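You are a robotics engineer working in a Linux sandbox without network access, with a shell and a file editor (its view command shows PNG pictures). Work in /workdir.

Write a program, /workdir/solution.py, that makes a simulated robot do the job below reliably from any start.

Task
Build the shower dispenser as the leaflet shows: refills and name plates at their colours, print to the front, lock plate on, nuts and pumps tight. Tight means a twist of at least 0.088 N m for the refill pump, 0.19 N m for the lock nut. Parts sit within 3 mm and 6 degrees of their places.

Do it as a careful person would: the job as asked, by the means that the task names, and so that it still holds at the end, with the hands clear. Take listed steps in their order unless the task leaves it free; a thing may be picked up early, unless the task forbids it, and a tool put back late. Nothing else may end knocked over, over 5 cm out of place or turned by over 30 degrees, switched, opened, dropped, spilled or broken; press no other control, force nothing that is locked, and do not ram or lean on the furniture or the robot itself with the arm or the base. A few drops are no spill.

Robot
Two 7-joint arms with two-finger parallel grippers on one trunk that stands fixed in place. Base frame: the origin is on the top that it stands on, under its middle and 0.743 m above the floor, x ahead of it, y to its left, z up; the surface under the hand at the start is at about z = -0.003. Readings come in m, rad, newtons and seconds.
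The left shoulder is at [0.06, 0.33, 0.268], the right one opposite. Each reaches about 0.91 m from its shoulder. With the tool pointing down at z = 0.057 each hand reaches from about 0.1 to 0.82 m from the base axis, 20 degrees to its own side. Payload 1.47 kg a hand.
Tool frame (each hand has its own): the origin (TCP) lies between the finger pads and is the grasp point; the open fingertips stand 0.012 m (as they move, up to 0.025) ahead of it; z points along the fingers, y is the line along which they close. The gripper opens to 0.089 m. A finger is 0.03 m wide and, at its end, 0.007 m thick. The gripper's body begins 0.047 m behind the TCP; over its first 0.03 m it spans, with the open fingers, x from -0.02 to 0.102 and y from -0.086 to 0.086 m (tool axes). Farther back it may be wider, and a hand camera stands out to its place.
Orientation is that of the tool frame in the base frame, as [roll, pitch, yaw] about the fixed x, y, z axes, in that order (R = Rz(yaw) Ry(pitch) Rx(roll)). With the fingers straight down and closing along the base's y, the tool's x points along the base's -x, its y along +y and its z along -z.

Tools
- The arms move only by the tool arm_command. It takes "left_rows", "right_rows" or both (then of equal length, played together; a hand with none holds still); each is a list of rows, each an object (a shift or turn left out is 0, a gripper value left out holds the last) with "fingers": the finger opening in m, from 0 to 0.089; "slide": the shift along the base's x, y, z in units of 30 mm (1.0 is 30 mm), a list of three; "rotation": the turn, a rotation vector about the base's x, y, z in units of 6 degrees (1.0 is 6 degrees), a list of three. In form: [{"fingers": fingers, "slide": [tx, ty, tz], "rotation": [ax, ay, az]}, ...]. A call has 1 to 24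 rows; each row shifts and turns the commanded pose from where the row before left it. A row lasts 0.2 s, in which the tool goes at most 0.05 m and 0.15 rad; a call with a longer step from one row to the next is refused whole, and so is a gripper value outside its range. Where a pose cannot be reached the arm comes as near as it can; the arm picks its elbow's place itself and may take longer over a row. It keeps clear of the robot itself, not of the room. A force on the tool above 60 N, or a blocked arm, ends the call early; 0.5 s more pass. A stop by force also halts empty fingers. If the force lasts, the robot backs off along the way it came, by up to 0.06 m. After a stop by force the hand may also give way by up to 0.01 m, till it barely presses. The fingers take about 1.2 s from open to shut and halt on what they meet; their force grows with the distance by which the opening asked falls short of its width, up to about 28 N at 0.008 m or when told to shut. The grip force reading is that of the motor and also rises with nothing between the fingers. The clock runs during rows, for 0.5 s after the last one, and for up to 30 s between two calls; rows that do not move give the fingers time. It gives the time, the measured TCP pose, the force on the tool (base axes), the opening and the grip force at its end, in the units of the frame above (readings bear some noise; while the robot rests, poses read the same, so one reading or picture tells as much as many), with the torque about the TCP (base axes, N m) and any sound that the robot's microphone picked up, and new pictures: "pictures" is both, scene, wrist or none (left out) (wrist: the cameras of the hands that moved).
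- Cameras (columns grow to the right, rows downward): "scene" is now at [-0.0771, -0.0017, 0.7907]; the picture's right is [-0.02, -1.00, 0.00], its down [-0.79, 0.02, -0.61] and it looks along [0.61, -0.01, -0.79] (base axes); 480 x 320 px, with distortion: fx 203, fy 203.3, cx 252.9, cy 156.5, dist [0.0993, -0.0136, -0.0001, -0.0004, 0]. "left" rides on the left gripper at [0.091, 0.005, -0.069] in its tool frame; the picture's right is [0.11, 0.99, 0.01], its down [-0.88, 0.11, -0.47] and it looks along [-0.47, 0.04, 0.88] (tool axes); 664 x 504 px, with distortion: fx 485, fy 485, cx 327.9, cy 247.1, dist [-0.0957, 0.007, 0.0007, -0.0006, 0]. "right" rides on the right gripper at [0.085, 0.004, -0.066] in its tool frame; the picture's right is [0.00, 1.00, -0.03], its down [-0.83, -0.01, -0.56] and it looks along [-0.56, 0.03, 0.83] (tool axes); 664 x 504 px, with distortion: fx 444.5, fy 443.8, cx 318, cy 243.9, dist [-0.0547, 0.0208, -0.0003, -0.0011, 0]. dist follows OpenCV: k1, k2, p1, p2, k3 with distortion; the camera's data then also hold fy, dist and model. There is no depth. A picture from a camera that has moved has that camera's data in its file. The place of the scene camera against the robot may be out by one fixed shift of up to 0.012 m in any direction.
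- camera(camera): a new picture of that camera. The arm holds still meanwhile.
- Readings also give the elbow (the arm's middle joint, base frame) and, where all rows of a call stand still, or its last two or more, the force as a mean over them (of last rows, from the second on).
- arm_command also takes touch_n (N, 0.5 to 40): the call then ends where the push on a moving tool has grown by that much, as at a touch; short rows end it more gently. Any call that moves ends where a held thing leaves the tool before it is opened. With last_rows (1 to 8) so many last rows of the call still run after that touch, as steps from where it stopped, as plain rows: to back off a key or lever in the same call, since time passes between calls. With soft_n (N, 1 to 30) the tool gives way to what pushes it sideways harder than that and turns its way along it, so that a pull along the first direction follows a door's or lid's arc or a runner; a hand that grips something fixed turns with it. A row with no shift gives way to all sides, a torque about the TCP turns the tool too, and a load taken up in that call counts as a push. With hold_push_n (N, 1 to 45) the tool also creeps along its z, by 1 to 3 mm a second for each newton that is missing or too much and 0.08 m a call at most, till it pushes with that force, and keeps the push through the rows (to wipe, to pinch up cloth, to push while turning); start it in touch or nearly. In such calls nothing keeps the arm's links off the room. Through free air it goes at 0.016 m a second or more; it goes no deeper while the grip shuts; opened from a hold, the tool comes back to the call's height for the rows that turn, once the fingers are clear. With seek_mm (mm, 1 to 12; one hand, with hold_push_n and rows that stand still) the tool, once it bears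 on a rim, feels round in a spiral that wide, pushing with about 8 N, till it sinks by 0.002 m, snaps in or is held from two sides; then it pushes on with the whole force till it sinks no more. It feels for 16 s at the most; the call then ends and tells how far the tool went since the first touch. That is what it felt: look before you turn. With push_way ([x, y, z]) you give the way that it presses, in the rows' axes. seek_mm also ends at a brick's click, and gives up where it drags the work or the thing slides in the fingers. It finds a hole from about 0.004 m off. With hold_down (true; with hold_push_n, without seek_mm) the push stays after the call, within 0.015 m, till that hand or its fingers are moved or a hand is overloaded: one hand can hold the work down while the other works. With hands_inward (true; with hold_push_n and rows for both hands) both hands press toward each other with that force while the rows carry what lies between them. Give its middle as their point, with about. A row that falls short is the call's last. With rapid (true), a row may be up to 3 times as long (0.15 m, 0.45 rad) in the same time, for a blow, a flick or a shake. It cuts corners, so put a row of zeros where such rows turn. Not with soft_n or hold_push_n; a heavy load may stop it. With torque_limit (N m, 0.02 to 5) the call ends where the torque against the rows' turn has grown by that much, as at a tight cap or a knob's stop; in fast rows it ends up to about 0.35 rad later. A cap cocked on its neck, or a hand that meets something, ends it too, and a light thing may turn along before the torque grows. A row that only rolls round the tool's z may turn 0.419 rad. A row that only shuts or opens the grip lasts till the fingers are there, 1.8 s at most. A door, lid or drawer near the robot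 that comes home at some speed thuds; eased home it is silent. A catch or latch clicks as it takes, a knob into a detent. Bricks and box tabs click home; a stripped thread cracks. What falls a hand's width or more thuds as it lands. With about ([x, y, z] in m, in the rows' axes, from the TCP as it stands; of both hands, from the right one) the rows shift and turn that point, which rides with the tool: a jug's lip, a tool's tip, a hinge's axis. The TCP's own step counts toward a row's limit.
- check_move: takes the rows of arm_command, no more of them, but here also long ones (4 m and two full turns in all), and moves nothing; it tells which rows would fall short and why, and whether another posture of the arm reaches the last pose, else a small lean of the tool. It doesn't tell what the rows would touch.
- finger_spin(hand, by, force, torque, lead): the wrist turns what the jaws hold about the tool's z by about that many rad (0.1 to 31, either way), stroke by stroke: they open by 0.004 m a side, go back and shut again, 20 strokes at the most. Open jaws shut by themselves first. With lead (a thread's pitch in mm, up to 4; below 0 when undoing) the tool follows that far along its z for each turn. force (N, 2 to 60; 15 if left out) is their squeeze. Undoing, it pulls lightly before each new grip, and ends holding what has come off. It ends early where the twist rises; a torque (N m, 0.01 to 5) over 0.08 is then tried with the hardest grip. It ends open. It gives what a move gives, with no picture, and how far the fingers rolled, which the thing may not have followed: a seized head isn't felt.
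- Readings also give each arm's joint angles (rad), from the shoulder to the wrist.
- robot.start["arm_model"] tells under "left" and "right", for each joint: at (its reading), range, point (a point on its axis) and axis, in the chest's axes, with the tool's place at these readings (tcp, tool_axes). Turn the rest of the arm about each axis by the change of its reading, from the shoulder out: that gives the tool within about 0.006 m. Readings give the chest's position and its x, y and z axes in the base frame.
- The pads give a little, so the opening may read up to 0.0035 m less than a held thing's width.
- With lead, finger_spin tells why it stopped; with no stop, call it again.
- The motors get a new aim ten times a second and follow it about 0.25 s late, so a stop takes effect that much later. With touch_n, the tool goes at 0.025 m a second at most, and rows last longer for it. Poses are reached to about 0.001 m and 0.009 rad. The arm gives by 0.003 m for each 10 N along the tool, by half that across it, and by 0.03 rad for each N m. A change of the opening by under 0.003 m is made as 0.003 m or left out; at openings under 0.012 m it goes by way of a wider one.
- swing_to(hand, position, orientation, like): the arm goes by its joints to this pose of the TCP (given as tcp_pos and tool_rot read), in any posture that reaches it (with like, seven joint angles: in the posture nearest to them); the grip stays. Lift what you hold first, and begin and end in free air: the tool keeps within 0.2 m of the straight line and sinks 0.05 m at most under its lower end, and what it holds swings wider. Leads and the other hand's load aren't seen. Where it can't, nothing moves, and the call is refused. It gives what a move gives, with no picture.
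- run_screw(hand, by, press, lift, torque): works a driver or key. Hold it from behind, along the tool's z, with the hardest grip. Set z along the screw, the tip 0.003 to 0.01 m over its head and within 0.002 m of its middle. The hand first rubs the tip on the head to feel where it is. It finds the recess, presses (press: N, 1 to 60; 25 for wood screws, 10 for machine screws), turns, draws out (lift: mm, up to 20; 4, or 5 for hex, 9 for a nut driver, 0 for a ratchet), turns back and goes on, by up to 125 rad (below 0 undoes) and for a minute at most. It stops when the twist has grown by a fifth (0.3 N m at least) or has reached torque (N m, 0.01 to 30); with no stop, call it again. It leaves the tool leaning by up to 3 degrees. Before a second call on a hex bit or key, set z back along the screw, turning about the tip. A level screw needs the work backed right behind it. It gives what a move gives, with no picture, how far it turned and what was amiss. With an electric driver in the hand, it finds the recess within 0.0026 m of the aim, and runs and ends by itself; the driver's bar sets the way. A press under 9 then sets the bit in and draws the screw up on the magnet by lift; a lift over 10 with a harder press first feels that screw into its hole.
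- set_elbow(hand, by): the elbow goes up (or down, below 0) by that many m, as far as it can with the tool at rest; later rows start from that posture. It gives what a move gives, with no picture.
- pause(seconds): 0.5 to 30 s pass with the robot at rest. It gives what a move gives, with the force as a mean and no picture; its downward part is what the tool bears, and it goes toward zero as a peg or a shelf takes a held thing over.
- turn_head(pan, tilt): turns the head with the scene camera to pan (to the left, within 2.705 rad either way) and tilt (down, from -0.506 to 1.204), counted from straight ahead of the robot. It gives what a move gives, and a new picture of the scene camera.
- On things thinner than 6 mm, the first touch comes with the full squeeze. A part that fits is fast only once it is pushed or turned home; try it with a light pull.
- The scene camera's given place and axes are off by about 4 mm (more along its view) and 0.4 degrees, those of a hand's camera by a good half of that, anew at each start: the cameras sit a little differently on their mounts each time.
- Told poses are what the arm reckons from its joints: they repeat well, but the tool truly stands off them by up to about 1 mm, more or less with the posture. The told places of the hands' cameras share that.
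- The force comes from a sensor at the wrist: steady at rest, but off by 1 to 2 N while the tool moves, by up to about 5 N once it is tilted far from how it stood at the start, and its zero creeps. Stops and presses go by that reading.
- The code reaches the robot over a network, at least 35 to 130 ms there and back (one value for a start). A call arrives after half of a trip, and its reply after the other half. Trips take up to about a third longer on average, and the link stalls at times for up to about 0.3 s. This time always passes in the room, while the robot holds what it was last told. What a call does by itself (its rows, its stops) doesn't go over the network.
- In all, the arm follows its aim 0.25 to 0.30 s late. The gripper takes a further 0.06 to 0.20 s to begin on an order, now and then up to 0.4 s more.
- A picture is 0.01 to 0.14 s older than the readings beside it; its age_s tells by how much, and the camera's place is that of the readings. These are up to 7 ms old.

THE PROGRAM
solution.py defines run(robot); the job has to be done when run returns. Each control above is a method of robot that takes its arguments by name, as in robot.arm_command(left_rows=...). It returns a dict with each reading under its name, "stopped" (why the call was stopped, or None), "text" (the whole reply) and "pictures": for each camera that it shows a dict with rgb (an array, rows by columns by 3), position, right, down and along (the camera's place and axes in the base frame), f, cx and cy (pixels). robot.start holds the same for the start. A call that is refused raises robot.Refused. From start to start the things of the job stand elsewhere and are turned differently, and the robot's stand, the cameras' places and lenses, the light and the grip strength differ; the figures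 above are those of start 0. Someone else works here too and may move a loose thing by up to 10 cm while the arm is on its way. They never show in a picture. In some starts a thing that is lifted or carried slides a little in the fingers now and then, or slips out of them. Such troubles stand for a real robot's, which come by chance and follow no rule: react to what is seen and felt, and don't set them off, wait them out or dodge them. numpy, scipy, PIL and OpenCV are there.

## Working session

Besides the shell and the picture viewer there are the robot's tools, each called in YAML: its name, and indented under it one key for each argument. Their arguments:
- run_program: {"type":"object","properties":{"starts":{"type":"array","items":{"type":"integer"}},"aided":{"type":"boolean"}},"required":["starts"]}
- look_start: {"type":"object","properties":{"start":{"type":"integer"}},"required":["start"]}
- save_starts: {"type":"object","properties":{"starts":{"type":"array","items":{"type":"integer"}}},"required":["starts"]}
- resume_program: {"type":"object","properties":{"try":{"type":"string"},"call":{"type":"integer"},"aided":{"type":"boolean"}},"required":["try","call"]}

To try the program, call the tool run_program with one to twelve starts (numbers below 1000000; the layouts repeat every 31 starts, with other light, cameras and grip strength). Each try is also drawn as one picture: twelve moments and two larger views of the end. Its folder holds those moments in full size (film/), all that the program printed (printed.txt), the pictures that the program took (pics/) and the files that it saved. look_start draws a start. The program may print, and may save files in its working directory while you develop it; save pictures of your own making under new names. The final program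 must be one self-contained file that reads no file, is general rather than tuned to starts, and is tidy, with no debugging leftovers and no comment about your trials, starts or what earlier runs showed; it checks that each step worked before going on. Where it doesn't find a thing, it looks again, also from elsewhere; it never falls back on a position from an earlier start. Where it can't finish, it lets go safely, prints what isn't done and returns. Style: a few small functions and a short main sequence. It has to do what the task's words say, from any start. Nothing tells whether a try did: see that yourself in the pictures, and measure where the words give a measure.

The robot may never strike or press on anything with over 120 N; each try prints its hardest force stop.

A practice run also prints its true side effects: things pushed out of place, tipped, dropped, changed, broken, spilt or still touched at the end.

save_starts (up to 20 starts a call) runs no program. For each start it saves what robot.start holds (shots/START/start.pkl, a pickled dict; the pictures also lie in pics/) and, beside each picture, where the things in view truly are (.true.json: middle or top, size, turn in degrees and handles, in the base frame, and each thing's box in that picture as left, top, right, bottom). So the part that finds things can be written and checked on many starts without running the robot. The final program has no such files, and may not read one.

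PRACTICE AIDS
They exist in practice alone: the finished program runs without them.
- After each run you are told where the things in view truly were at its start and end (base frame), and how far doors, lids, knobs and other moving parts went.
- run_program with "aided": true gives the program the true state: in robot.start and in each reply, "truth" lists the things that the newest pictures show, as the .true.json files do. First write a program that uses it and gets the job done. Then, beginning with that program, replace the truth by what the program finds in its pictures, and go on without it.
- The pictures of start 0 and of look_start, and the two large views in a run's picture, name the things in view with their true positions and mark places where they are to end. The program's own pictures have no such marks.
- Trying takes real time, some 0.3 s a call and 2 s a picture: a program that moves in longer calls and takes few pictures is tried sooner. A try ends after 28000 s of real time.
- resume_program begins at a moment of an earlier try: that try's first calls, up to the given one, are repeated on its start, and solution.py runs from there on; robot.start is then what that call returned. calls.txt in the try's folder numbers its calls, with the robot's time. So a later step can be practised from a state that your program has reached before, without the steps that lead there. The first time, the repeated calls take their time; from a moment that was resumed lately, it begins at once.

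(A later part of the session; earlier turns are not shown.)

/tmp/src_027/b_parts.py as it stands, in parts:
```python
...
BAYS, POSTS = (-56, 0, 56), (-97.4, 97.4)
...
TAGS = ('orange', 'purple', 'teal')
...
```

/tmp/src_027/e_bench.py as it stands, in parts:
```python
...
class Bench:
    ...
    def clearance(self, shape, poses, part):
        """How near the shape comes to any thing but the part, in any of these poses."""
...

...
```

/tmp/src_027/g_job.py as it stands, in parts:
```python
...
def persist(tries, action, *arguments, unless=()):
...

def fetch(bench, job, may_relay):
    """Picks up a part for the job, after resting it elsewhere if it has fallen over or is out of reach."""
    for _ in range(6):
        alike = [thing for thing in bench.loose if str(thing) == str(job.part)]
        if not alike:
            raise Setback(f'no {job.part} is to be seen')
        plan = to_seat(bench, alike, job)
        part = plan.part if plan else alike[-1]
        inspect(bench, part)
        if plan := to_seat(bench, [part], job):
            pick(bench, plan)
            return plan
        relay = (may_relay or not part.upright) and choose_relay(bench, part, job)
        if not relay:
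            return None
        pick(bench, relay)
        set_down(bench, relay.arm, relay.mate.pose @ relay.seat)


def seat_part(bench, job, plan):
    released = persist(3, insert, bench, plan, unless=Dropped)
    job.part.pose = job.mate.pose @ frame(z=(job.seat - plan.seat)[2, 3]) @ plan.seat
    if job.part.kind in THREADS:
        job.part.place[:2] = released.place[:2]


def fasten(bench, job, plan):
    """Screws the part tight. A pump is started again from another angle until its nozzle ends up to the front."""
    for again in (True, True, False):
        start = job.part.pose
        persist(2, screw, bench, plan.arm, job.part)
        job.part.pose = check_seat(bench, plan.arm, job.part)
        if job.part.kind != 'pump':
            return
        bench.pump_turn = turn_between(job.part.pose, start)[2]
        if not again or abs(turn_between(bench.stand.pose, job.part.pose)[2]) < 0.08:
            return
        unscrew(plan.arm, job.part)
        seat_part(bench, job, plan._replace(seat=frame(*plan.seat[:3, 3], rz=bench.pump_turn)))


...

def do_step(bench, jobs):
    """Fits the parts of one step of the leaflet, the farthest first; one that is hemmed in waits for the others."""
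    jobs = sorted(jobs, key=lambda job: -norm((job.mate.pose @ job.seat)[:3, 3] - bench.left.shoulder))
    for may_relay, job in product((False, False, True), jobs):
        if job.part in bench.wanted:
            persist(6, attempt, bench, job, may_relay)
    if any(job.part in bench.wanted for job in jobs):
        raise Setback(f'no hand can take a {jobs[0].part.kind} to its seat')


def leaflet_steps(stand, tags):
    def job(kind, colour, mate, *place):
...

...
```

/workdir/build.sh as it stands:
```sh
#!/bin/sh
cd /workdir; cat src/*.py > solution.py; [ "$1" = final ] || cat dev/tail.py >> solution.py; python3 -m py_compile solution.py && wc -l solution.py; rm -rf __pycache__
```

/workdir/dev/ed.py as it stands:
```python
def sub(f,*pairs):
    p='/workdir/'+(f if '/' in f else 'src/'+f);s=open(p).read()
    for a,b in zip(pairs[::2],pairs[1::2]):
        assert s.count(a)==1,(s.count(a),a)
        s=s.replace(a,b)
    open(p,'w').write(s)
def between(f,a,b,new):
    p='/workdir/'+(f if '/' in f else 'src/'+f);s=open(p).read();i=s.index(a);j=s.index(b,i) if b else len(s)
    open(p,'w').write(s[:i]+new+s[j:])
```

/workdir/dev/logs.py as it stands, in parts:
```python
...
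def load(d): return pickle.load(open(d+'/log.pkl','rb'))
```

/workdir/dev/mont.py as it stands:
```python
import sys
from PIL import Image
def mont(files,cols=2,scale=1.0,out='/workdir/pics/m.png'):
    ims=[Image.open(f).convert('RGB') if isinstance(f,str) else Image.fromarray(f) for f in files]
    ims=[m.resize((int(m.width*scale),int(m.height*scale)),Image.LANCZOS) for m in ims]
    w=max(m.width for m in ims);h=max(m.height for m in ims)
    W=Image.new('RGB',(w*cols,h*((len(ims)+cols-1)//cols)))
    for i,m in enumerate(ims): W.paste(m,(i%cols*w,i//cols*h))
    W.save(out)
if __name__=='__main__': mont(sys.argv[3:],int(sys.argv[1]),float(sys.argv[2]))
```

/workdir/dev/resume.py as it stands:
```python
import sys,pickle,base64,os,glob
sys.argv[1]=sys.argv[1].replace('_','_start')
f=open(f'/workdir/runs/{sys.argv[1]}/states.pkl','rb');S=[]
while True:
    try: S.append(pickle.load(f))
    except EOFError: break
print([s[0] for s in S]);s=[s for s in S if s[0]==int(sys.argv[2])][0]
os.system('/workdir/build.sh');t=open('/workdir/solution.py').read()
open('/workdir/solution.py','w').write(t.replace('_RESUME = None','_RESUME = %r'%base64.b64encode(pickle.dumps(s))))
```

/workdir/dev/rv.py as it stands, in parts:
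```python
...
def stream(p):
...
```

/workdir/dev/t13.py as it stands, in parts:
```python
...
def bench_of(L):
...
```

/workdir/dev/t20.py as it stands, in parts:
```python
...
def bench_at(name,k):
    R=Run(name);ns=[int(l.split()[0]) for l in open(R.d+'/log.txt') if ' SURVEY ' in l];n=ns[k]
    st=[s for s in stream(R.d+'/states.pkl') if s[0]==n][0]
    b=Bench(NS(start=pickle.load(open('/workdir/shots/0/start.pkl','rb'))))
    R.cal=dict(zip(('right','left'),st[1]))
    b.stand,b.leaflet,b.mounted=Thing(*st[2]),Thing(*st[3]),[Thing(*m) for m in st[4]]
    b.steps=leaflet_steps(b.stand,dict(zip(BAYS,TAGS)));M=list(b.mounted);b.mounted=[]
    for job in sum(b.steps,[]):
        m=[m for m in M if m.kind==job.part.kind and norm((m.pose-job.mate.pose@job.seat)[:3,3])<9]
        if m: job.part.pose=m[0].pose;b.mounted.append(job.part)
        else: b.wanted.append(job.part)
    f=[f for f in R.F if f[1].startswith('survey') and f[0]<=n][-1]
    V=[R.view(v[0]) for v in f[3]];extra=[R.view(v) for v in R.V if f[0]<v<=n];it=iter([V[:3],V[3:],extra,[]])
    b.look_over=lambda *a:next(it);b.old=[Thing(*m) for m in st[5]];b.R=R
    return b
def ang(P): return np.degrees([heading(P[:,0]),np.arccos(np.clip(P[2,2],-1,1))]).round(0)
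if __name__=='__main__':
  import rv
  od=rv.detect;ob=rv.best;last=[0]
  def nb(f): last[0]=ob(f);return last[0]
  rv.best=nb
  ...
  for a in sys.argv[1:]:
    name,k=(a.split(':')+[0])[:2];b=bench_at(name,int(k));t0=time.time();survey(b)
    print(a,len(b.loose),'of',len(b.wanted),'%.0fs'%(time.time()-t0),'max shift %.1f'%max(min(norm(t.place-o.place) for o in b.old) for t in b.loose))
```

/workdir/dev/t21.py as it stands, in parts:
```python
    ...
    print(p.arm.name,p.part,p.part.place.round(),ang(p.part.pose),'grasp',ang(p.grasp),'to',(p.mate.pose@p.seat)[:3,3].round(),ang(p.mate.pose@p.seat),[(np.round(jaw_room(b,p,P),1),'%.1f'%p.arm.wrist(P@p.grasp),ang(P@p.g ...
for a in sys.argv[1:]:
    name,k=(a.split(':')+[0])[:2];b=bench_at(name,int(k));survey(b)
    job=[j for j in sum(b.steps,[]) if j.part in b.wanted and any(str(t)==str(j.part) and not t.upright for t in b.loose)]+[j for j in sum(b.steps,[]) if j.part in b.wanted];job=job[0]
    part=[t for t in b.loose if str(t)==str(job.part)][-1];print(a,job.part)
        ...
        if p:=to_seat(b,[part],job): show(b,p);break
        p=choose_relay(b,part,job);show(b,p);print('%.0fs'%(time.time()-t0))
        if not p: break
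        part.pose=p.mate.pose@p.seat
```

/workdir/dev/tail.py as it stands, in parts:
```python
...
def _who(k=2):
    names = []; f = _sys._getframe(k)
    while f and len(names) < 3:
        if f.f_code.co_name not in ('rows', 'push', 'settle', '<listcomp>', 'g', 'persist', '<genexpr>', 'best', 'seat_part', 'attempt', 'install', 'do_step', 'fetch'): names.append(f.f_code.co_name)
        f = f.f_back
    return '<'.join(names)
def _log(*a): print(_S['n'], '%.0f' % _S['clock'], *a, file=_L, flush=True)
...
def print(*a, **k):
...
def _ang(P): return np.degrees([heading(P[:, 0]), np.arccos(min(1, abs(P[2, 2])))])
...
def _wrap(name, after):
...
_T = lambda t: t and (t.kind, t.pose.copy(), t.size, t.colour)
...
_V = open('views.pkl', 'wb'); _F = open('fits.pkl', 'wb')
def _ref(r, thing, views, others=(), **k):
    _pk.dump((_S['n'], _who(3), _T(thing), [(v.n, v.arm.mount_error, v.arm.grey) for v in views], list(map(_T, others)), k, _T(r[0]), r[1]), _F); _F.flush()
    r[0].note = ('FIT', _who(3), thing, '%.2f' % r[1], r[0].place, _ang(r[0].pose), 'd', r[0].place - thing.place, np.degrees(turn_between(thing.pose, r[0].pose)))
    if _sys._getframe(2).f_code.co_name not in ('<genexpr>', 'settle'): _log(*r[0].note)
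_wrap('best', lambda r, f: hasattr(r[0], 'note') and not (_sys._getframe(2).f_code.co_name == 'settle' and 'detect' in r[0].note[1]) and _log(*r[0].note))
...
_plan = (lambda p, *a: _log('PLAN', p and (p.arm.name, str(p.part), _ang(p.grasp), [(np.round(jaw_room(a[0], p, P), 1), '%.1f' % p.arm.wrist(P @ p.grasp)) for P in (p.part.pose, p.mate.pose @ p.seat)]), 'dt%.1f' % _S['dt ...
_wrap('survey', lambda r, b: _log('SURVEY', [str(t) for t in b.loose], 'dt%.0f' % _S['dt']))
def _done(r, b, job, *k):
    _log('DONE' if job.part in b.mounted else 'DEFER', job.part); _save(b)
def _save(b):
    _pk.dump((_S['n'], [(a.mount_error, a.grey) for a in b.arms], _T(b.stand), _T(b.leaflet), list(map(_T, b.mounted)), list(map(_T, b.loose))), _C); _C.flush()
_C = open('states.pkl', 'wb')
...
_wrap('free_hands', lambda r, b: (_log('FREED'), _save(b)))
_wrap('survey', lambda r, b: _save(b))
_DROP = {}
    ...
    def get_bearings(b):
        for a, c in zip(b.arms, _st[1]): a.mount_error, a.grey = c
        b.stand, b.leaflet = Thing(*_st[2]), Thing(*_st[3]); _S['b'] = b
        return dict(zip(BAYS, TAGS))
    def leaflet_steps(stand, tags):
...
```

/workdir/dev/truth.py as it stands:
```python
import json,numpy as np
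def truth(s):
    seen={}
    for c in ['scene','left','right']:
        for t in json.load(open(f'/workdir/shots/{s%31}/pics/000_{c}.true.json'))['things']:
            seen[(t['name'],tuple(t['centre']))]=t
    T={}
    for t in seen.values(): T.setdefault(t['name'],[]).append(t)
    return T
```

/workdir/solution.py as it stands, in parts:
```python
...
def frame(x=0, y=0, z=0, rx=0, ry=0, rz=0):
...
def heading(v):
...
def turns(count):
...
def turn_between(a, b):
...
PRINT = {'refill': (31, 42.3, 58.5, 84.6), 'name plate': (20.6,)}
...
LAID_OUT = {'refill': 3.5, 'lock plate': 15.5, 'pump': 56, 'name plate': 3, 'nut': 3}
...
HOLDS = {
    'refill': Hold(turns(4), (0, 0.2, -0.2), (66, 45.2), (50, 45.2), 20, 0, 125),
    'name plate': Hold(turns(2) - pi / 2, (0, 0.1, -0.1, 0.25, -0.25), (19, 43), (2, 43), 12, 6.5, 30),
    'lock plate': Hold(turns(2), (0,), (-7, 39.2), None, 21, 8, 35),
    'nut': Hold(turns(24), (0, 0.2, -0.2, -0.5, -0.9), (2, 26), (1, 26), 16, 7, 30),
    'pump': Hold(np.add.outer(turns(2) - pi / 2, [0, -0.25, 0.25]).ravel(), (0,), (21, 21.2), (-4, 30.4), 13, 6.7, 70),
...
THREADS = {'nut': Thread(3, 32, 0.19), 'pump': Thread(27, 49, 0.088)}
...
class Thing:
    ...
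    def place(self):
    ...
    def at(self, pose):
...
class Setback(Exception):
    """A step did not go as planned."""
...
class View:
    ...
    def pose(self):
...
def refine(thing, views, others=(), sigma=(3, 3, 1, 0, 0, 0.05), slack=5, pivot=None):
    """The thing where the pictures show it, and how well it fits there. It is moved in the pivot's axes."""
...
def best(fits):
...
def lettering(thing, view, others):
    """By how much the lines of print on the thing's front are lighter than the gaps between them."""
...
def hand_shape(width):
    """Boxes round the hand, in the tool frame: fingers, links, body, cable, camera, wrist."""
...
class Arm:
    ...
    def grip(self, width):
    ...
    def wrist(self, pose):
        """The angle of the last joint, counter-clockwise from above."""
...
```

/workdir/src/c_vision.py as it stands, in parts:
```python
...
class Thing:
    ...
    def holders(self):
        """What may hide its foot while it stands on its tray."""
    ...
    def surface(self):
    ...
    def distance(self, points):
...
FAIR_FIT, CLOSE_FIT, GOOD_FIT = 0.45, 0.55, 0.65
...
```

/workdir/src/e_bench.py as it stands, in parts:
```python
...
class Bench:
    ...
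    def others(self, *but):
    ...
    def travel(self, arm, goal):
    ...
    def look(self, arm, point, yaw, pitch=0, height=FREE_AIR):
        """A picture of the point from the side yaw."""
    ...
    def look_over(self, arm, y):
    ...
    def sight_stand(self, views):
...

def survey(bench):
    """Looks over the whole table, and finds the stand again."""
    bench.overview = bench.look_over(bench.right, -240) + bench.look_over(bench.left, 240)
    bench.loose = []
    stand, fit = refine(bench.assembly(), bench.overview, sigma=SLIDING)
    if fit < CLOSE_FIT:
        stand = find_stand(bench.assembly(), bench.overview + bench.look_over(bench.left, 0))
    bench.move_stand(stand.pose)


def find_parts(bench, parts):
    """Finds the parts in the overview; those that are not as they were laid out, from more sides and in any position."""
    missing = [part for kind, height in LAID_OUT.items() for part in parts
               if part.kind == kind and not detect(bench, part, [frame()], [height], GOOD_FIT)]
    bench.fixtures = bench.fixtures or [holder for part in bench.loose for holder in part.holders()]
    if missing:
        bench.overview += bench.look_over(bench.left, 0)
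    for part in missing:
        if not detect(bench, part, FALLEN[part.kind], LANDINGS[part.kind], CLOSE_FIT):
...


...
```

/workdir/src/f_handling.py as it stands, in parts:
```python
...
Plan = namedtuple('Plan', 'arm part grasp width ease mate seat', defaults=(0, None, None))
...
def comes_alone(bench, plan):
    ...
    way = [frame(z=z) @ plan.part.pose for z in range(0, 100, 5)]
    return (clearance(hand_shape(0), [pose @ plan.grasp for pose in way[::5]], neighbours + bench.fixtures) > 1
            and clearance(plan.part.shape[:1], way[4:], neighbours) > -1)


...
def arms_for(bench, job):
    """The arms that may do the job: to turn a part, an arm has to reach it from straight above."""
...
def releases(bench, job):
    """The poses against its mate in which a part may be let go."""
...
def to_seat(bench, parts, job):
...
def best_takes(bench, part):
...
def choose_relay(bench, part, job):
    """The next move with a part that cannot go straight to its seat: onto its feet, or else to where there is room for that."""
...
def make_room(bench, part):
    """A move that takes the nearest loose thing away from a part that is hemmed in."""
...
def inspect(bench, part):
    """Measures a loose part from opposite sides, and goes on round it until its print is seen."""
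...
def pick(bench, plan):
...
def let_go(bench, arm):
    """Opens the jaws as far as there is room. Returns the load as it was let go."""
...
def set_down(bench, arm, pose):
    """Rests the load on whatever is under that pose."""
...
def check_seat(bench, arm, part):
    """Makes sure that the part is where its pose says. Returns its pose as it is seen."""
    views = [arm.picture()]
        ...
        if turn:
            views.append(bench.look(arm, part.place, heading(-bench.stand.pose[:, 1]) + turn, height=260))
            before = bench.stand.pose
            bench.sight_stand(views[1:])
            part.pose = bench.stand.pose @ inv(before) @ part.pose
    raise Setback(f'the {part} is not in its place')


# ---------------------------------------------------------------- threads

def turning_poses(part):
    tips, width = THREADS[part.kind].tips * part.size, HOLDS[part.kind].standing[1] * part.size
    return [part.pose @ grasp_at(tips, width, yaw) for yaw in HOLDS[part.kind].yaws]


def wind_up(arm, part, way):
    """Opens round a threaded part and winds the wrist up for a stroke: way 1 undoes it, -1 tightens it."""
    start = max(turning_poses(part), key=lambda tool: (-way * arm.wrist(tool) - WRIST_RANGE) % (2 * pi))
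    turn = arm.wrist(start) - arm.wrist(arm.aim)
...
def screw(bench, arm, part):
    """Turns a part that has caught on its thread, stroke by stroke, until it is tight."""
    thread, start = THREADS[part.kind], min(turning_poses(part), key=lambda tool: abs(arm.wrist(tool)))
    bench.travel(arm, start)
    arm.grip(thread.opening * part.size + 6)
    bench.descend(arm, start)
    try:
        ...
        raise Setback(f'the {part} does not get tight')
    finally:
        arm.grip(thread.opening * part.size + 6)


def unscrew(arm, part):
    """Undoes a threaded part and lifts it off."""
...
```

```bash
cd /workdir && cat > /tmp/e2.py <<'EOF'
from ed import *
sub('f_handling.py',
'''    thread, start = THREADS[part.kind], min(turning_poses(part), key=lambda tool: abs(arm.wrist(tool)))
    bench.travel(arm, start)
    arm.grip(thread.opening * part.size + 6)
''','''    thread = THREADS[part.kind]
    hand = hand_shape(thread.opening * part.size)
    start = max(turning_poses(part), key=lambda tool: clearance(hand, [tool], bench.others(part)) - abs(arm.wrist(tool)))
    bench.travel(arm, start)
    arm.grip(thread.opening * part.size)
''',
'''    finally:
        arm.grip(thread.opening * part.size + 6)''','''    finally:
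        arm.grip(thread.opening * part.size)''',
'''            before = bench.stand.pose
            bench.sight_stand(views[1:])
            part.pose = bench.stand.pose @ inv(before) @ part.pose
    raise Setback(f'the {part} is not in its place')
''','''            bench.sight_stand(views[1:])
    raise Setback(f'the {part} is not in its place')


def find_seated(bench, job):
    """The pose of the job's part if it is seen to sit in its seat."""
    arm, seat, part = arms_for(bench, job)[0], job.mate.pose @ job.seat, job.part
    views = [bench.look(arm, seat[:3, 3], heading(-bench.stand.pose[:, 1]) + turn, height=260) for turn in (0.8, 0, -0.8)]
    bench.sight_stand(views)
    lifts = (0, HOLDS[part.kind].release * part.size) if part.kind in THREADS else (0,)
    seen, fit = best(refine(part.at(job.mate.pose @ job.seat @ frame(z=lift, rz=yaw)), views, bench.others(), (1, 1, 1.5, 0, 0, 0.05), 2)
                     for lift, yaw in product(lifts, turns(24) if part.kind == 'pump' else (0,)))
    printed = part.kind not in PRINT or max(lettering(seen, view, bench.others()) for view in views) > 0.03
    return seen.pose if fit > CLOSE_FIT and printed else None
''')
between('g_job.py','def fetch','def do_step','''def fetch(bench, job, may_relay):
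    """Picks up a part for the job, after resting it elsewhere if it has fallen over or is out of reach."""
    for _ in range(8):
        alike = [thing for thing in bench.loose if str(thing) == str(job.part)]
        if not alike:
            raise Setback(f'no {job.part} is to be seen')
        plan = to_seat(bench, alike, job)
        part = plan.part if plan else alike[-1]
        inspect(bench, part)
        if plan := to_seat(bench, [part], job):
            pick(bench, plan)
            return plan
        relay = (may_relay or not part.upright) and choose_relay(bench, part, job) or may_relay and make_room(bench, part)
        if not relay:
            return None
        pick(bench, relay)
        set_down(bench, relay.arm, relay.mate.pose @ relay.seat)


def seat_part(bench, job, plan):
    released = persist(3, insert, bench, plan, unless=Dropped)
    job.part.pose = job.mate.pose @ frame(z=(job.seat - plan.seat)[2, 3]) @ plan.seat
    bench.mounted.append(job.part)
    if job.part.kind in THREADS:
        job.part.place[:2] = released.place[:2]
    else:
        check_seat(bench, plan.arm, job.part)


def fasten(bench, job):
    """Screws the part tight. A pump is started again from another angle until its nozzle ends up to the front."""
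    part = job.part
    arm = min(arms_for(bench, job), key=lambda arm: norm(arm.pose[:3, 3] - part.place))
    for left in reversed(range(4)):
        start = part.pose
        persist(2, screw, bench, arm, part)
        part.pose = check_seat(bench, arm, part)
        if part.kind != 'pump':
            return
        bench.pump_turn = turn_between(part.pose, start)[2]
        if not left or abs(turn_between(bench.stand.pose, part.pose)[2]) < 0.08:
            return
        unscrew(arm, part)
        bench.mounted.remove(part)
        seat_part(bench, job, Plan(arm, part, inv(arm.load.pose), arm.width, 0, job.mate, *releases(bench, job)))


def free_hands(bench):
    """Puts back what a hand still holds."""
    for arm in bench.arms:
        if arm.load:
            with suppress(Setback):
                persist(3, set_down, bench, arm, arm.picked_at, unless=Dropped)
        if arm.load:
            let_go(bench, arm)


def take_stock(bench, job):
    """Frees the hands and looks at everything anew, first of all at the job's seat."""
    free_hands(bench)
    bench.mounted = [part for part in bench.mounted if part is not job.part]
    survey(bench)
    if (pose := find_seated(bench, job)) is not None:
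        job.part.pose = pose
        bench.mounted.append(job.part)
    find_parts(bench)


def install(bench, job, may_relay):
    """Takes the job as far as it goes, from wherever an earlier setback left it."""
    if bench.in_doubt:
        take_stock(bench, job)
    bench.in_doubt = True
    if job.part not in bench.mounted and (plan := fetch(bench, job, may_relay)):
        seat_part(bench, job, plan)
    if job.part in bench.mounted:
        if job.part.kind in THREADS:
            fasten(bench, job)
        bench.wanted.remove(job.part)
    bench.in_doubt = False


''')
sub('g_job.py','persist(6, attempt, bench, job, may_relay)','persist(8, install, bench, job, may_relay)',
'''        survey(bench)
        for jobs''','''        persist(3, survey, bench)
        persist(3, find_parts, bench)
        for jobs''')
sub('e_bench.py','def find_parts(bench, parts):','def find_parts(bench):',
'''    missing = [part for kind, height in LAID_OUT.items() for part in parts
               if part.kind == kind and not''','''    bench.loose = []
    missing = [part for kind, height in LAID_OUT.items() for part in bench.wanted
               if part.kind == kind and part not in bench.mounted and not''',
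'''    bench.loose = []
    stand, fit''','''    stand, fit''',
'"""Finds the parts in the overview;','"""Finds the loose parts in the overview;')
between('dev/tail.py',"_wrap('survey', lambda r, b: _log(","def _done","""_wrap('find_parts', lambda r, b: _log('SURVEY', [str(t) for t in b.loose], 'dt%.0f' % _S['dt']))
_wrap('find_seated', lambda r, b, j: _log('SEATED', j.part, r is not None))
_wrap('make_room', lambda p, *a: _log('ROOM', p and (str(p.part), (p.mate.pose @ p.seat)[:3, 3], _ang(p.seat)), 'dt%.1f' % _S['dt']))
""")
sub('dev/tail.py',"_wrap('survey', lambda r, b: _save(b))","_wrap('find_parts', lambda r, b: _save(b))",
"list(map(_T, b.mounted)), list(map(_T, b.loose))), _C)","[_T(m) for m in b.mounted if m not in b.wanted], list(map(_T, b.loose)), list(map(_T, b.fixtures)), b.pump_turn, b.in_doubt), _C)",
"b.stand, b.leaflet = Thing(*_st[2]), Thing(*_st[3]); _S['b'] = b","""b.stand, b.leaflet = Thing(*_st[2]), Thing(*_st[3]); _S['b'] = b
        if len(_st) > 6: b.fixtures, b.pump_turn, b.in_doubt = [Thing(*t) for t in _st[6]], _st[7], _st[8]""")
EOF
PYTHONPATH=dev python3 -B /tmp/e2.py && ./build.sh && grep -n "read_tags\|zip(BAYS" solution.py dev/*.py | head; grep -h "CAL right" runs/028_*/log.txt | head -3
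```

```text
1453 solution.py
solution.py:496:def read_tags(stand, views):
solution.py:505:    return dict(zip(BAYS, order))
solution.py:762:    return read_tags(bench.stand, views)
solution.py:1440:        return dict(zip(BAYS, TAGS))
dev/t10.py:4:steps=leaflet_steps(b.stand,dict(zip(BAYS,TAGS)))
dev/t13.py:15:    for jobs in leaflet_steps(b.stand,dict(zip(BAYS,TAGS))):
dev/t20.py:9:    b.steps=leaflet_steps(b.stand,dict(zip(BAYS,TAGS)));M=list(b.mounted);b.mounted=[]
dev/tail.py:92:        return dict(zip(BAYS, TAGS))
67 108 CAL right [446.6  82.5  -9. ] [123.1   0. ] 1.0373 [-4.  -0.6 -1.2] [-0.2 -0.2 -0.2] dt4
69 110 CAL right [498.5  45.   -0.8] [45.8  0. ] 1.0627 [-0.7  0.7 -3.5] [ 0.2  0.1 -0. ] dt3
67 112 CAL right [411.5  23.   -0.8] [119.3   0. ] 0.9433 [-1.5 -0.3  1.4] [-0.2 -0.  -0.1] dt4
```

```bash
cd /workdir && cat > /tmp/e3.py <<'EOF'
from ed import *
sub('dev/t20.py',"if f[0]<v<=n];","if f[0]<v<=n and R.V[v][4][2,3]>300];","t0=time.time();survey(b)","t0=time.time();survey(b);find_parts(b)",
"b.R=R\n","b.R=R\n    s0=[s for s in stream(R.d+'/states.pkl') if s[0]==ns[0]][0];b.fixtures=[h for m in s0[5] for h in Thing(*m).holders()]\n")
sub('dev/t21.py',"survey(b)\n","survey(b);find_parts(b)\n","p=choose_relay(b,part,job);","p=choose_relay(b,part,job) or make_room(b,part);","        part.pose=p.mate","        p.part.pose=p.mate",
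"for a in sys.argv[1:]:","import rv\nrv.inspect=lambda *a:None\nfor a in sys.argv[1:]:")
sub('dev/t13.py',"    return b\n","    b.fixtures=[h for t in b.loose for h in t.holders()]\n    return b\n")
EOF
PYTHONPATH=dev python3 -B /tmp/e3.py; cd dev; grep -c SURVEY ../runs/027_*/log.txt; (time python3 -B t13.py) > /tmp/t13.out 2>&1 & cd /workdir/dev; time python3 -B t21.py 027_1:-1 027_2:-1 027_3:-1 027_4:-1; wait; cat /tmp/t13.out
```

```text
../runs/027_start1/log.txt:8
../runs/027_start2/log.txt:6
../runs/027_start3/log.txt:7
../runs/027_start4/log.txt:12
027_1:-1 orange refill
right orange refill [ 456. -289.   23.] [12. 90.] grasp [ 90. 124.] to [ 548. -324.   -5.] [-90.   0.] [(array([ 5.3, 70.5]), '1.2', array([102., 146.])), (array([12. , 70.5]), '-0.0', array([ -0., 124.]))]
2s
right orange refill [ 548. -324.   -5.] [-90.   0.] grasp [180. 180.] to [528.  57.   9.] [-89.   0.] [(array([12. , 70.5]), '1.6', array([ 90., 180.])), (array([12. , 70.5]), '0.9', array([ 91., 180.]))]
027_2:-1 lock plate
None
2s
027_3:-1 brass nut
left lock plate [554. 237.   9.] [160.   3.] grasp [180. 146.] to [ 428. -324.   -1.] [180.   0.] [(array([ 4.1, 61.1]), '-0.2', array([-20., 149.])), (array([12. , 61.1]), '1.3', array([ -0., 146.]))]
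2s
left brass nut [481. 221.  14.] [-9. 90.] grasp [-90. 146.] to [404.  36.  -1.] [0. 0.] [(array([12. , 48.6]), '-2.0', array([-99., 124.])), (array([12. , 48.6]), '-0.7', array([-90., 146.]))]
6s
right brass nut [404.  36.  -1.] [0. 0.] grasp [ 15. 180.] to [ 671. -105.  117.] [139.   0.] [(array([12. , 48.6]), '-0.6', array([ 15., 180.])), (array([12. , 48.6]), '2.3', array([154., 180.]))]
027_4:-1 teal name plate
left teal name plate [496. -94.  27.] [ 9. 90.] grasp [-180.   90.] to [356.  84.   2.] [180.  90.] [(array([ 1.5, 35. ]), '-2.2', array([-171.,  180.])), (array([12. , 54.6]), '0.7', array([ -0., 180.]))]
12s
right teal name plate [356.  84.   2.] [180.  90.] grasp [ 90. 124.] to [356. -84.  -0.] [180.   0.] [(array([12. , 66.6]), '-2.3', array([-90., 146.])), (array([12. , 66.6]), '-2.6', array([-90., 124.]))]
3s
left teal name plate [356. -84.  -0.] [180.   0.] grasp [-90. 174.] to [ 503. -141.   19.] [-81.   0.] [(array([12. , 66.6]), '2.5', array([ 90., 174.])), (array([12. , 66.6]), '-2.1', array([-171.,  174.]))]
11 | | | . RELAY brass nut | | 10s
18 | . RELAY teal name plate | | | | 9s

real	5m31.359s
user	5m4.170s
sys	0m23.987s
real	4m22.819s
user	4m18.978s
sys	0m1.833s
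```

```bash
cd /workdir/dev && cat > t31.py <<'EOF'
from t20 import *
import rv
b=bench_at('027_2',-1);b.loose=b.old
for t in b.loose: print(t,t.place.round(),ang(t.pose))
part=[t for t in b.loose if t.kind=='lock plate'][0]
print([(str(t),t.distance(part.surface()).min().round()) for t in b.loose])
pump=min((t for t in b.loose if t.kind=='pump'),key=lambda t:t.distance(part.surface()).min())
T=best_takes(b,pump)
for p in T: print(p.arm.name,ang(p.grasp),round(p.ease,1))
mont([cv2.resize(v.lens['rgb'],(500,380)) for v in b.look_over()+b.look_over()],3)
EOF
python3 -B t31.py
```

```text
lock plate [524.  91.   2.] [172.  15.]
pump [592. 115.  53.] [81.  0.]
pump [504. 127.  53.] [84.  0.]
pump [416. 139.  53.] [82.  0.]
brass nut [553. 197.  -3.] [-0.  0.]
brass nut [473. 186.  -2.] [0. 0.]
[('lock plate', np.float64(-0.0)), ('pump', np.float64(9.0)), ('pump', np.float64(9.0)), ('pump', np.float64(9.0)), ('brass nut', np.float64(75.0)), ('brass nut', np.float64(53.0))]
left [-90. 180.] 11.2
left [-104.  180.] 11.2
left [-76. 180.] 11.2
left [104. 180.] 11.2
right [ 90. 180.] 9.5
right [-90. 180.] 9.5
right [-104.  180.] 9.5
right [ 76. 180.] 9.5
right [104. 180.] 9.5
right [-76. 180.] 9.5
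left [ 90. 180.] 8.0
left [ 76. 180.] 4.2
```

View /workdir/pics/m.png

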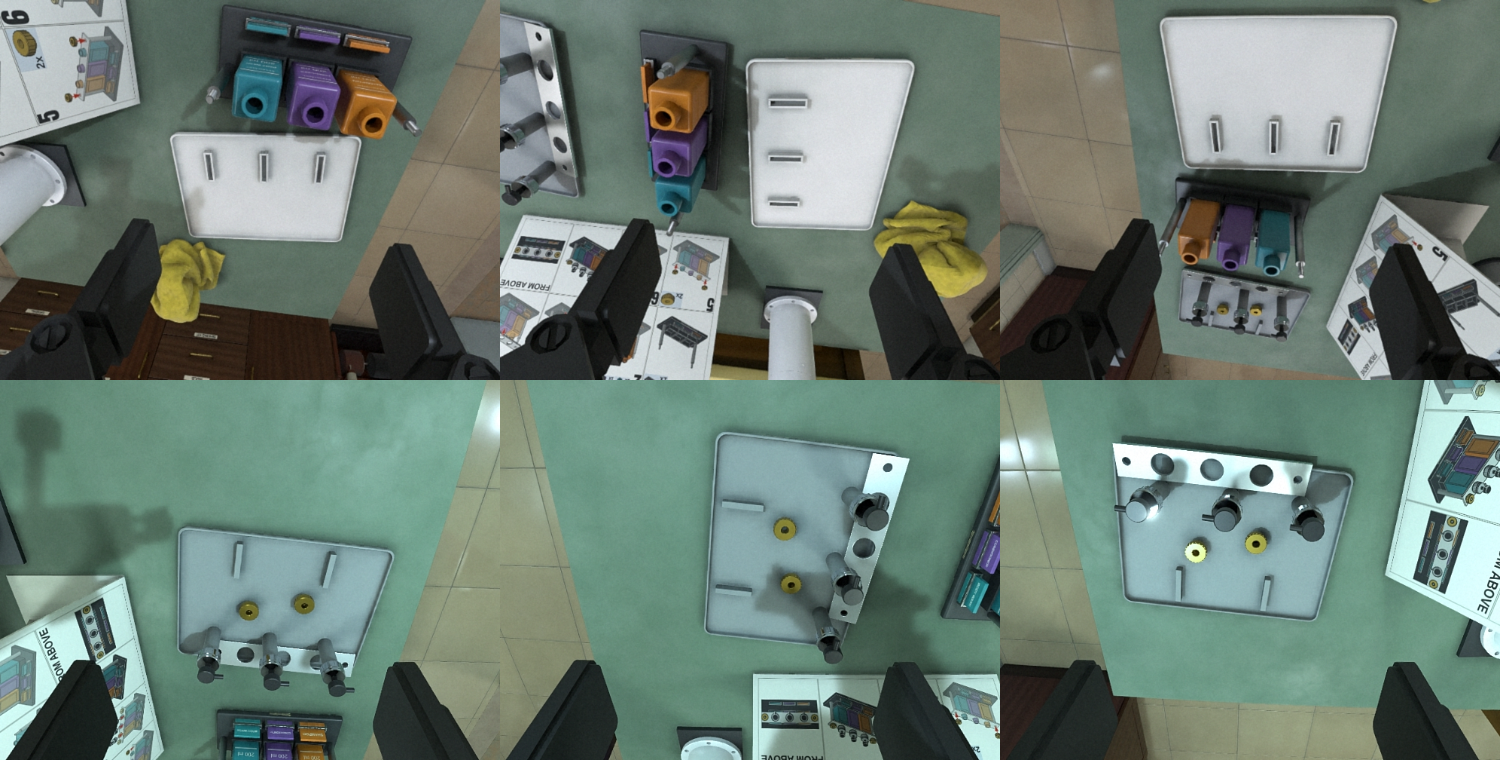

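```bash
cd /workdir && cat > /tmp/e4.py <<'EOF'
from ed import *
sub('f_handling.py','''[pose @ plan.grasp for pose in way[::5]], neighbours + bench.fixtures) > 1
''','''[pose @ plan.grasp for pose in way[::5]], neighbours) > 1
            and clearance(hand_shape(plan.width), [way[0] @ plan.grasp], bench.fixtures) > 1
''')
EOF
PYTHONPATH=dev python3 -B /tmp/e4.py; cd dev; cat > t32.py <<'EOF'
from t13 import *
import rv
rv.inspect=lambda *a:None
rng=np.random.default_rng(int(sys.argv[1]))
for L in rng.integers(0,31,int(sys.argv[2])):
    b=bench_of(L);S=leaflet_steps(b.stand,dict(zip(BAYS,TAGS)))
    for job in sum(S[:3],[]): job.part.pose=job.mate.pose@job.seat;b.mounted.append(job.part)
    b.loose=[t for t in b.loose if t.kind in THREADS];N=[t for t in b.loose if t.kind=='nut']
    if not N: continue
    n=N[0];p0=n.pose
    rv.free_spots=lambda b:[Thing('table',frame(x,y,b.table)) for x,y in ((400,-330),(400,330),(550,-330),(550,330))]
    while True:
        n.pose=frame(*rng.uniform(-100,100,2))@p0;g=min(t.distance(n.surface()).min() for t in b.others(n)+b.fixtures)
        d=min(norm((t.place-n.place)[:2]) for t in b.loose if t.kind=='pump')
        if g>3 and d<55: break
    job=S[3][rng.integers(2)];t0=time.time()
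    p=to_seat(b,[n],job);w='seat'
    if not p: p=choose_relay(b,n,job);w='relay'
    if not p: p=make_room(b,n);w='room'
    print(L,'%.0f'%d,w,p and (str(p.part),ang(p.grasp),round(p.ease)),'%.0fs'%(time.time()-t0),flush=True)
EOF
timeout 500 python3 -B t32.py 1 25 > /tmp/a.out 2>&1 & timeout 500 python3 -B t21.py 027_2:-1; wait; cat /tmp/a.out
```

```text
027_2:-1 lock plate
left pump [504. 127.  53.] [84.  0.] grasp [ 90. 146.] to [356.  12.   8.] [90. 90.] [(array([ 2.5, 56.3]), '-2.7', array([174., 146.])), (array([ 8.7, 56.3]), '-2.6', array([180., 124.]))]
2s
right pump [416. 139.  53.] [82.  0.] grasp [ 90. 146.] to [ 500. -324.    8.] [-0. 90.] [(array([ 9.9, 56.3]), '1.8', array([172., 146.])), (array([12. , 56.3]), '2.0', array([ 90., 124.]))]
1s
left pump [592. 115.  53.] [81.  0.] grasp [-90. 124.] to [356. -84.   8.] [-180.   90.] [(array([12. , 56.3]), '0.4', array([ -9., 124.])), (array([ 7.4, 56.3]), '2.3', array([ 90., 146.]))]
2s
right lock plate [524.  91.   2.] [172.  15.] grasp [  0. 180.] to [620. -12.  -7.] [0. 0.] [(array([ 9. , 65.7]), '2.1', array([172., 165.])), (array([12. , 65.7]), '-0.5', array([  0., 180.]))]
1s
Traceback (most recent call last):
  File "/workdir/dev/t32.py", line 20, in <module>
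    print(L,'%.0f'%d,w,p and (str(p.part),ang(p.grasp),round(p.ease)),'%.0fs'%(time.time()-t0),flush=True)
                                          ^^^
NameError: name 'ang' is not defined. Did you mean: 'rng'?
```

```bash
cd /workdir/dev; sed -i 's/^import rv$/import rv\nfrom t20 import ang/' t32.py; timeout 500 python3 -B t32.py 1 20 > /tmp/a.out 2>&1 & timeout 500 python3 -B t32.py 2 20 > /tmp/b.out 2>&1; wait; cat /tmp/a.out /tmp/b.out | sort -k2 -n | sed 's/array//' | awk '{print $2,$3,$4,$5,$NF}' | tr '\n' ';'
```

```text
28 seat ('brass nut', 4s;30 seat ('brass nut', 2s;30 room ('pump', ([ 20s;31 seat ('brass nut', 3s;31 seat ('brass nut', 5s;32 room ('pump', ([ 17s;32 seat ('brass nut', 3s;33 relay ('brass nut', 19s;33 seat ('brass nut', 3s;33 room None 10s 10s;34 seat ('brass nut', 2s;36 seat ('brass nut', 5s;36 seat ('brass nut', 4s;37 seat ('brass nut', 4s;37 room ('pump', ([-90., 14s;37 seat ('brass nut', 2s;38 seat ('brass nut', 3s;38 room ('brass nut', 48s;38 seat ('brass nut', 3s;38 seat ('brass nut', 3s;39 relay ('brass nut', 26s;39 seat ('brass nut', 4s;41 seat ('brass nut', 2s;42 seat ('brass nut', 3s;43 seat ('brass nut', 4s;43 relay ('brass nut', 19s;43 room ('brass nut', 38s;43 seat ('brass nut', 5s;45 seat ('brass nut', 3s;46 seat ('brass nut', 3s;46 seat ('brass nut', 3s;46 seat ('brass nut', 5s;47 relay ('brass nut', 17s;48 seat ('brass nut', 3s;48 seat ('brass nut', 4s;49 seat ('brass nut', 2s;52 seat ('brass nut', 2s;52 seat ('brass nut', 3s;53 seat ('brass nut', 2s;53 relay ('brass nut', 16s;
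```

```bash
cd /workdir; grep -E "##|SURVEY|DONE" runs/028_start50/log.txt | cut -c1-120 | head -20; python3 dev/resume.py 028_50 0 2>&1 | head -1
```

```text
84 142 SURVEY ['orange refill', 'purple refill', 'teal refill', 'lock plate', 'pump', 'pump', 'pump', 'orange name plate
112 223 DONE orange refill
142 280 DONE purple refill
173 338 DONE teal refill
201 391 DONE orange name plate
230 446 DONE purple name plate
269 514 DONE teal name plate
298 571 DONE lock plate
329 639 ## Once more, as stopped in row 3 (left hand): the force on the tool changed by as much as was asked; the comman
365 708 SURVEY ['pump', 'pump', 'pump', 'brass nut', 'brass nut'] dt35
365 708 ## Once more, as stopped in row 3 (left hand): the force on the tool changed by as much as was asked; the comman
392 798 ## Once more, as the brass nut does not go into its seat.
407 834 ## Once more, as the brass nut does not go into its seat.
460 949 SURVEY ['pump', 'pump', 'pump', 'brass nut', 'brass nut'] dt35
460 949 ## Once more, as the brass nut does not go into its seat.
487 1039 ## Once more, as the brass nut does not go into its seat.
501 1075 ## Once more, as the brass nut does not go into its seat.
555 1190 SURVEY ['pump', 'pump', 'pump', 'brass nut', 'brass nut'] dt33
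555 1190 ## Once more, as the brass nut does not go into its seat.
582 1278 ## Once more, as the brass nut does not go into its seat.
[84, 112, 142, 173, 201, 230, 269, 298, 332, 365, 429, 460, 524, 555, 623, 654, 725, 756, 822, 853, 853]
```

```bash
cd /workdir; python3 dev/resume.py 028_50 332 >/dev/null; sed -i "s/        return dict(zip(BAYS, TAGS))/        b.in_doubt = True; return dict(zip(BAYS, TAGS))/" solution.py; tail -25 solution.py | grep -n in_doubt | cut -c1-150
```

```text
11:        if len(_st) > 6: b.fixtures, b.pump_turn, b.in_doubt = [Thing(*t) for t in _st[6]], _st[7], _st[8]
12:        b.in_doubt = True; return dict(zip(BAYS, TAGS))
```

resume_program:
  try: "028_start50"
  call: 332

```text
start 50: the program ran to its end; ended at 777 s after 62 calls; force stops 0; side effects: none; picture: runs/032_start50/film.png
truly, at the start (base frame, m): dispenser stand middle [0.525, 0.034, 0.06], turned -133.0 degrees; shampoo refill middle [0.592, -0.268, 0.056], turned -102.0 degrees; shampoo plate middle [0.539, -0.147, 0.011], turned 80.0 degrees; conditioner refill middle [0.525, -0.24, 0.056], turned -138.0 degrees; conditioner plate middle [0.427, -0.167, 0.011], turned 97.0 degrees; body wash refill middle [0.434, -0.246, 0.056], turned 30.0 degrees; body wash plate middle [0.626, -0.133, 0.011], turned 98.0 degrees; lock plate middle [0.49, 0.419, 0.01], turned -17.0 degrees; lock nut middle [0.521, 0.337, 0.003], turned 89.0 degrees; lock nut middle [0.437, 0.338, 0.003], turned -164.0 degrees; refill pump middle [0.574, 0.282, 0.045], turned 87.0 degrees; refill pump middle [0.488, 0.286, 0.045], turned 117.0 degrees; refill pump middle [0.401, 0.291, 0.045], turned 87.0 degrees; shower dispenser leaflet middle [0.202, 0.006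, 0.124], turned 91.0 degrees; pump tray middle [0.487, 0.348, 0.027], turned 87.0 degrees; bottle tray middle [0.529, -0.208, -0.002], turned 93.0 degrees
truly, at the end (base frame, m): dispenser stand middle [0.526, 0.034, 0.06], turned -134.0 degrees; shampoo refill middle [0.576, 0.067, 0.066], turned -134.0 degrees; shampoo plate middle [0.536, 0.104, 0.021], turned -134.0 degrees; conditioner refill middle [0.537, 0.025, 0.066], turned -134.0 degrees; conditioner plate middle [0.496, 0.062, 0.021], turned -134.0 degrees; body wash refill middle [0.497, -0.017, 0.066], turned -134.0 degrees; body wash plate middle [0.457, 0.02, 0.021], turned -134.0 degrees; lock plate middle [0.537, 0.025, 0.109], turned -133.0 degrees; lock nut middle [0.605, 0.097, 0.126], turned 52.0 degrees; lock nut middle [0.437, 0.338, 0.003], turned -164.0 degrees; refill pump middle [0.574, 0.282, 0.045], turned 87.0 degrees; refill pump middle [0.488, 0.286, 0.045], turned 117.0 degrees; refill pump middle [0.401, 0.291, 0.045], turned 87.0 degrees; pump tray middle [0.487, 0.348, 0.027], turned 87.0 degrees
= _time.process_time(); r = f(*a, **k); _S['dt'] = _time.process_time() - t; after(r, *a, **k); return r
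                                  ~^^^^^^^^^
  File "solution.py", line 419, in best
    return max(fits, key=lambda fit: fit[1], default=(None, 0))
  File "solution.py", line 1148, in <genexpr>
    seen, fit = best(refine(part.at(job.mate.pose @ job.seat @ frame(z=lift, rz=yaw)), views, bench.others(), (1, 1, 1.5, 0, 0, 0.05), 2)
                     ~~~~~~^^^^^^^^^^^^^^^^^^^^^^^^^^^^^^^^^^^^^^^^^^^^^^^^^^^^^^^^^^^^^^^^^^^^^^^^^^^^^^^^^^^^^^^^^^^^^^^^^^^^^^^^^^^^^^
  File "solution.py", line 1386, in g
    t = _time.process_time(); r = f(*a, **k); _S['dt'] = _time.process_time() - t; after(r, *a, **k); return r
                                                                                   ~~~~~^^^^^^^^^^^^
TypeError: _ref() takes from 3 to 4 positional arguments but 6 were given

394 clock 776.5 cpu 48
```

```bash
cd /workdir; sed -i 's/^def _ref(r, thing, views, others=(), \*\*k):/def _ref(r, thing, views, others=(), *a, **k):\n    k = dict(zip(("sigma", "slack", "pivot"), a), **k)/' dev/tail.py; sed -i "s/not in ('<genexpr>', 'settle'): _log/not in ('<genexpr>', 'settle', 'fitted'): _log/; s/'best', 'seat_part', 'attempt',/'best', 'seat_part', 'fitted',/" dev/tail.py; python3 dev/resume.py 028_50 332 >/dev/null; sed -i "s/        return dict(zip(BAYS, TAGS))/        b.in_doubt = True; return dict(zip(BAYS, TAGS))/" solution.py
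```

```text
(no output)
```

resume_program:
  try: "028_start50"
  call: 332

```text
start 50: the program ran to its end; ended at 1767 s after 560 calls; force stops 0; side effects: none; picture: runs/033_start50/film.png
truly, at the start (base frame, m): dispenser stand middle [0.525, 0.034, 0.06], turned -133.0 degrees; shampoo refill middle [0.592, -0.268, 0.056], turned -102.0 degrees; shampoo plate middle [0.539, -0.147, 0.011], turned 80.0 degrees; conditioner refill middle [0.525, -0.24, 0.056], turned -138.0 degrees; conditioner plate middle [0.427, -0.167, 0.011], turned 97.0 degrees; body wash refill middle [0.434, -0.246, 0.056], turned 30.0 degrees; body wash plate middle [0.626, -0.133, 0.011], turned 98.0 degrees; lock plate middle [0.49, 0.419, 0.01], turned -17.0 degrees; lock nut middle [0.521, 0.337, 0.003], turned 89.0 degrees; lock nut middle [0.437, 0.338, 0.003], turned -164.0 degrees; refill pump middle [0.574, 0.282, 0.045], turned 87.0 degrees; refill pump middle [0.488, 0.286, 0.045], turned 117.0 degrees; refill pump middle [0.401, 0.291, 0.045], turned 87.0 degrees; shower dispenser leaflet middle [0.202, 0.006, 0.124], turned 91.0 degrees; pump tray middle [0.487, 0.348, 0.027], turned 87.0 degrees; bottle tray middle [0.529, -0.208, -0.002], turned 93.0 degrees
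truly, at the end (base frame, m): dispenser stand middle [0.524, 0.035, 0.06], turned -133.0 degrees; shampoo refill middle [0.575, 0.068, 0.066], turned -135.0 degrees; shampoo plate middle [0.535, 0.106, 0.021], turned -133.0 degrees; conditioner refill middle [0.535, 0.026, 0.066], turned -135.0 degrees; conditioner plate middle [0.495, 0.063, 0.021], turned -133.0 degrees; body wash refill middle [0.495, -0.016, 0.066], turned -134.0 degrees; body wash plate middle [0.456, 0.021, 0.021], turned -133.0 degrees; lock plate middle [0.535, 0.027, 0.109], turned -133.0 degrees; lock nut middle [0.604, 0.099, 0.12], turned 70.0 degrees; lock nut middle [0.466, -0.048, 0.12], turned -23.0 degrees; refill pump middle [0.492, -0.013, 0.11], turned -130.0 degrees; refill pump middle [0.532, 0.028, 0.11], turned -132.0 degrees; refill pump middle [0.572, 0.07, 0.11], turned -134.0 degrees
453 Once more, as the brass nut is not in its place.
890 The dispenser is built.
892 clock 1767.1 cpu 106
```

```bash
cd /workdir; grep -E "FIT (check_seat|find_seated|sight)|SEATED|##|DONE" runs/033_start50/log.txt | cut -c1-170; python3 dev/rv.py 033_50 453
```

```text
394 775 FIT sight_stand<find_seated<take_stock stand 0.82 [536.4  24.4  -8.8] [-133.5    0. ] d [-0.  -0.6  0. ] [ 0.   0.  -0.3]
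394 775 FIT find_seated<take_stock<run brass nut 0.69 [605.4  97.2 119. ] [-133.5    0. ] d [-0.1 -0.1 -0.2] [ 0.  0. -0.]
394 775 SEATED brass nut True
445 896 FIT check_seat<fasten<run brass nut 0.58 [608.  101.3 117.7] [-109.4    0. ] d [ 2.6  4.2 -1.4] [ 0.   0.  -0.6]
450 906 FIT sight_stand<check_seat<fasten stand 0.76 [536.4  24.3  -8.8] [-133.5    0. ] d [ 0. -0.  0.] [0. 0. 0.]
450 906 FIT check_seat<fasten<run brass nut 0.48 [608.  101.3 117.7] [-109.3    0. ] d [ 2.5  4.2 -1.3] [ 0.   0.  -0.5]
453 914 FIT sight_stand<check_seat<fasten stand 0.79 [536.2  24.3  -8.8] [-133.5    0. ] d [-0.2 -0.   0. ] [ 0.  0. -0.]
453 914 FIT check_seat<fasten<run brass nut 0.36 [607.8 100.5 117.9] [-108.6    0. ] d [ 2.5  3.4 -1.1] [0.  0.  0.2]
453 914 ## Once more, as the brass nut is not in its place.
482 958 FIT sight_stand<find_seated<take_stock stand 0.81 [536.4  24.4  -8.8] [-133.5    0. ] d [ 0.1 -0.4  0. ] [ 0.   0.  -0.2]
482 958 FIT find_seated<take_stock<run brass nut 0.72 [604.9  97.6 113.5] [-133.5    0. ] d [-0.7  0.3 -5.7] [ 0.  0. -0.]
482 958 SEATED brass nut True
495 993 FIT check_seat<fasten<run brass nut 0.67 [604.7  97.8 113.3] [-141.9    0. ] d [-0.1  0.2 -0.2] [ 0.   0.  -0.3]
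495 993 DONE brass nut
515 1038 FIT sight_stand<take_aim<insert stand 0.80 [536.8  24.8  -8.8] [-133.4    0. ] d [0.4 0.3 0. ] [0. 0. 0.]
519 1045 FIT sight_stand<take_aim<insert stand 0.77 [536.1  24.4  -8.8] [-133.5    0. ] d [-0.7 -0.4  0. ] [ 0.   0.  -0.1]
595 1189 FIT check_seat<fasten<run brass nut 0.58 [466.5 -49.4 112.1] [128.7   0. ] d [-0.1 -0.2  0.1] [ 0.   0.  -0.1]
595 1189 DONE brass nut
616 1230 FIT sight_stand<take_aim<insert stand 0.80 [536.3  24.7  -8.8] [-133.6    0. ] d [0.2 0.3 0. ] [ 0.  0. -0.]
621 1240 FIT sight_stand<take_aim<insert stand 0.76 [536.2  24.4  -8.8] [-133.5    0. ] d [-0.1 -0.3  0. ] [0.  0.  0.1]
665 1324 FIT check_seat<fasten<run pump 0.80 [575.4  66.6 115.8] [84.1  0. ] d [-0.3 -0.5  0.5] [ 0.   0.  -2.5]
704 1403 FIT sight_stand<take_aim<insert stand 0.78 [536.   24.4  -8.8] [-133.5    0. ] d [-0.2  0.1  0. ] [0. 0. 0.]
708 1412 FIT sight_stand<take_aim<insert stand 0.76 [536.   24.4  -8.8] [-133.5    0. ] d [-0.  -0.1  0. ] [0. 0. 0.]
753 1505 FIT check_seat<fasten<run pump 0.81 [574.8  67.3 115.6] [-135.    0.] d [0.6 0.2 0.3] [0.  0.  3.4]
753 1505 DONE pump
773 1538 FIT sight_stand<take_aim<insert stand 0.71 [536.   26.   -8.8] [-133.1    0. ] d [-0.   1.6  0. ] [0.  0.  0.4]
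777 1547 FIT sight_stand<take_aim<insert stand 0.72 [535.8  25.9  -8.8] [-132.9    0. ] d [-0.2 -0.   0. ] [0.  0.  0.1]
822 1634 FIT check_seat<fasten<run pump 0.78 [535.7  25.2 115.6] [-133.1    0. ] d [-0.1 -0.2  0.3] [0.  0.  4.1]
822 1634 DONE pump
842 1668 FIT sight_stand<take_aim<insert stand 0.75 [536.   25.9  -8.8] [-133.1    0. ] d [ 0.2 -0.   0. ] [ 0.   0.  -0.2]
847 1678 FIT sight_stand<take_aim<insert stand 0.74 [535.7  25.9  -8.8] [-133.    0.] d [-0.3 -0.1  0. ] [0.  0.  0.2]
890 1764 FIT check_seat<fasten<run pump 0.82 [494.9 -16.  115.7] [-131.3    0. ] d [-0.  -0.6  0.3] [0.  0.  4.1]
890 1764 DONE pump
890 1764 ## The dispenser is built.
892 1767 ## clock 1767.1 cpu 106
```

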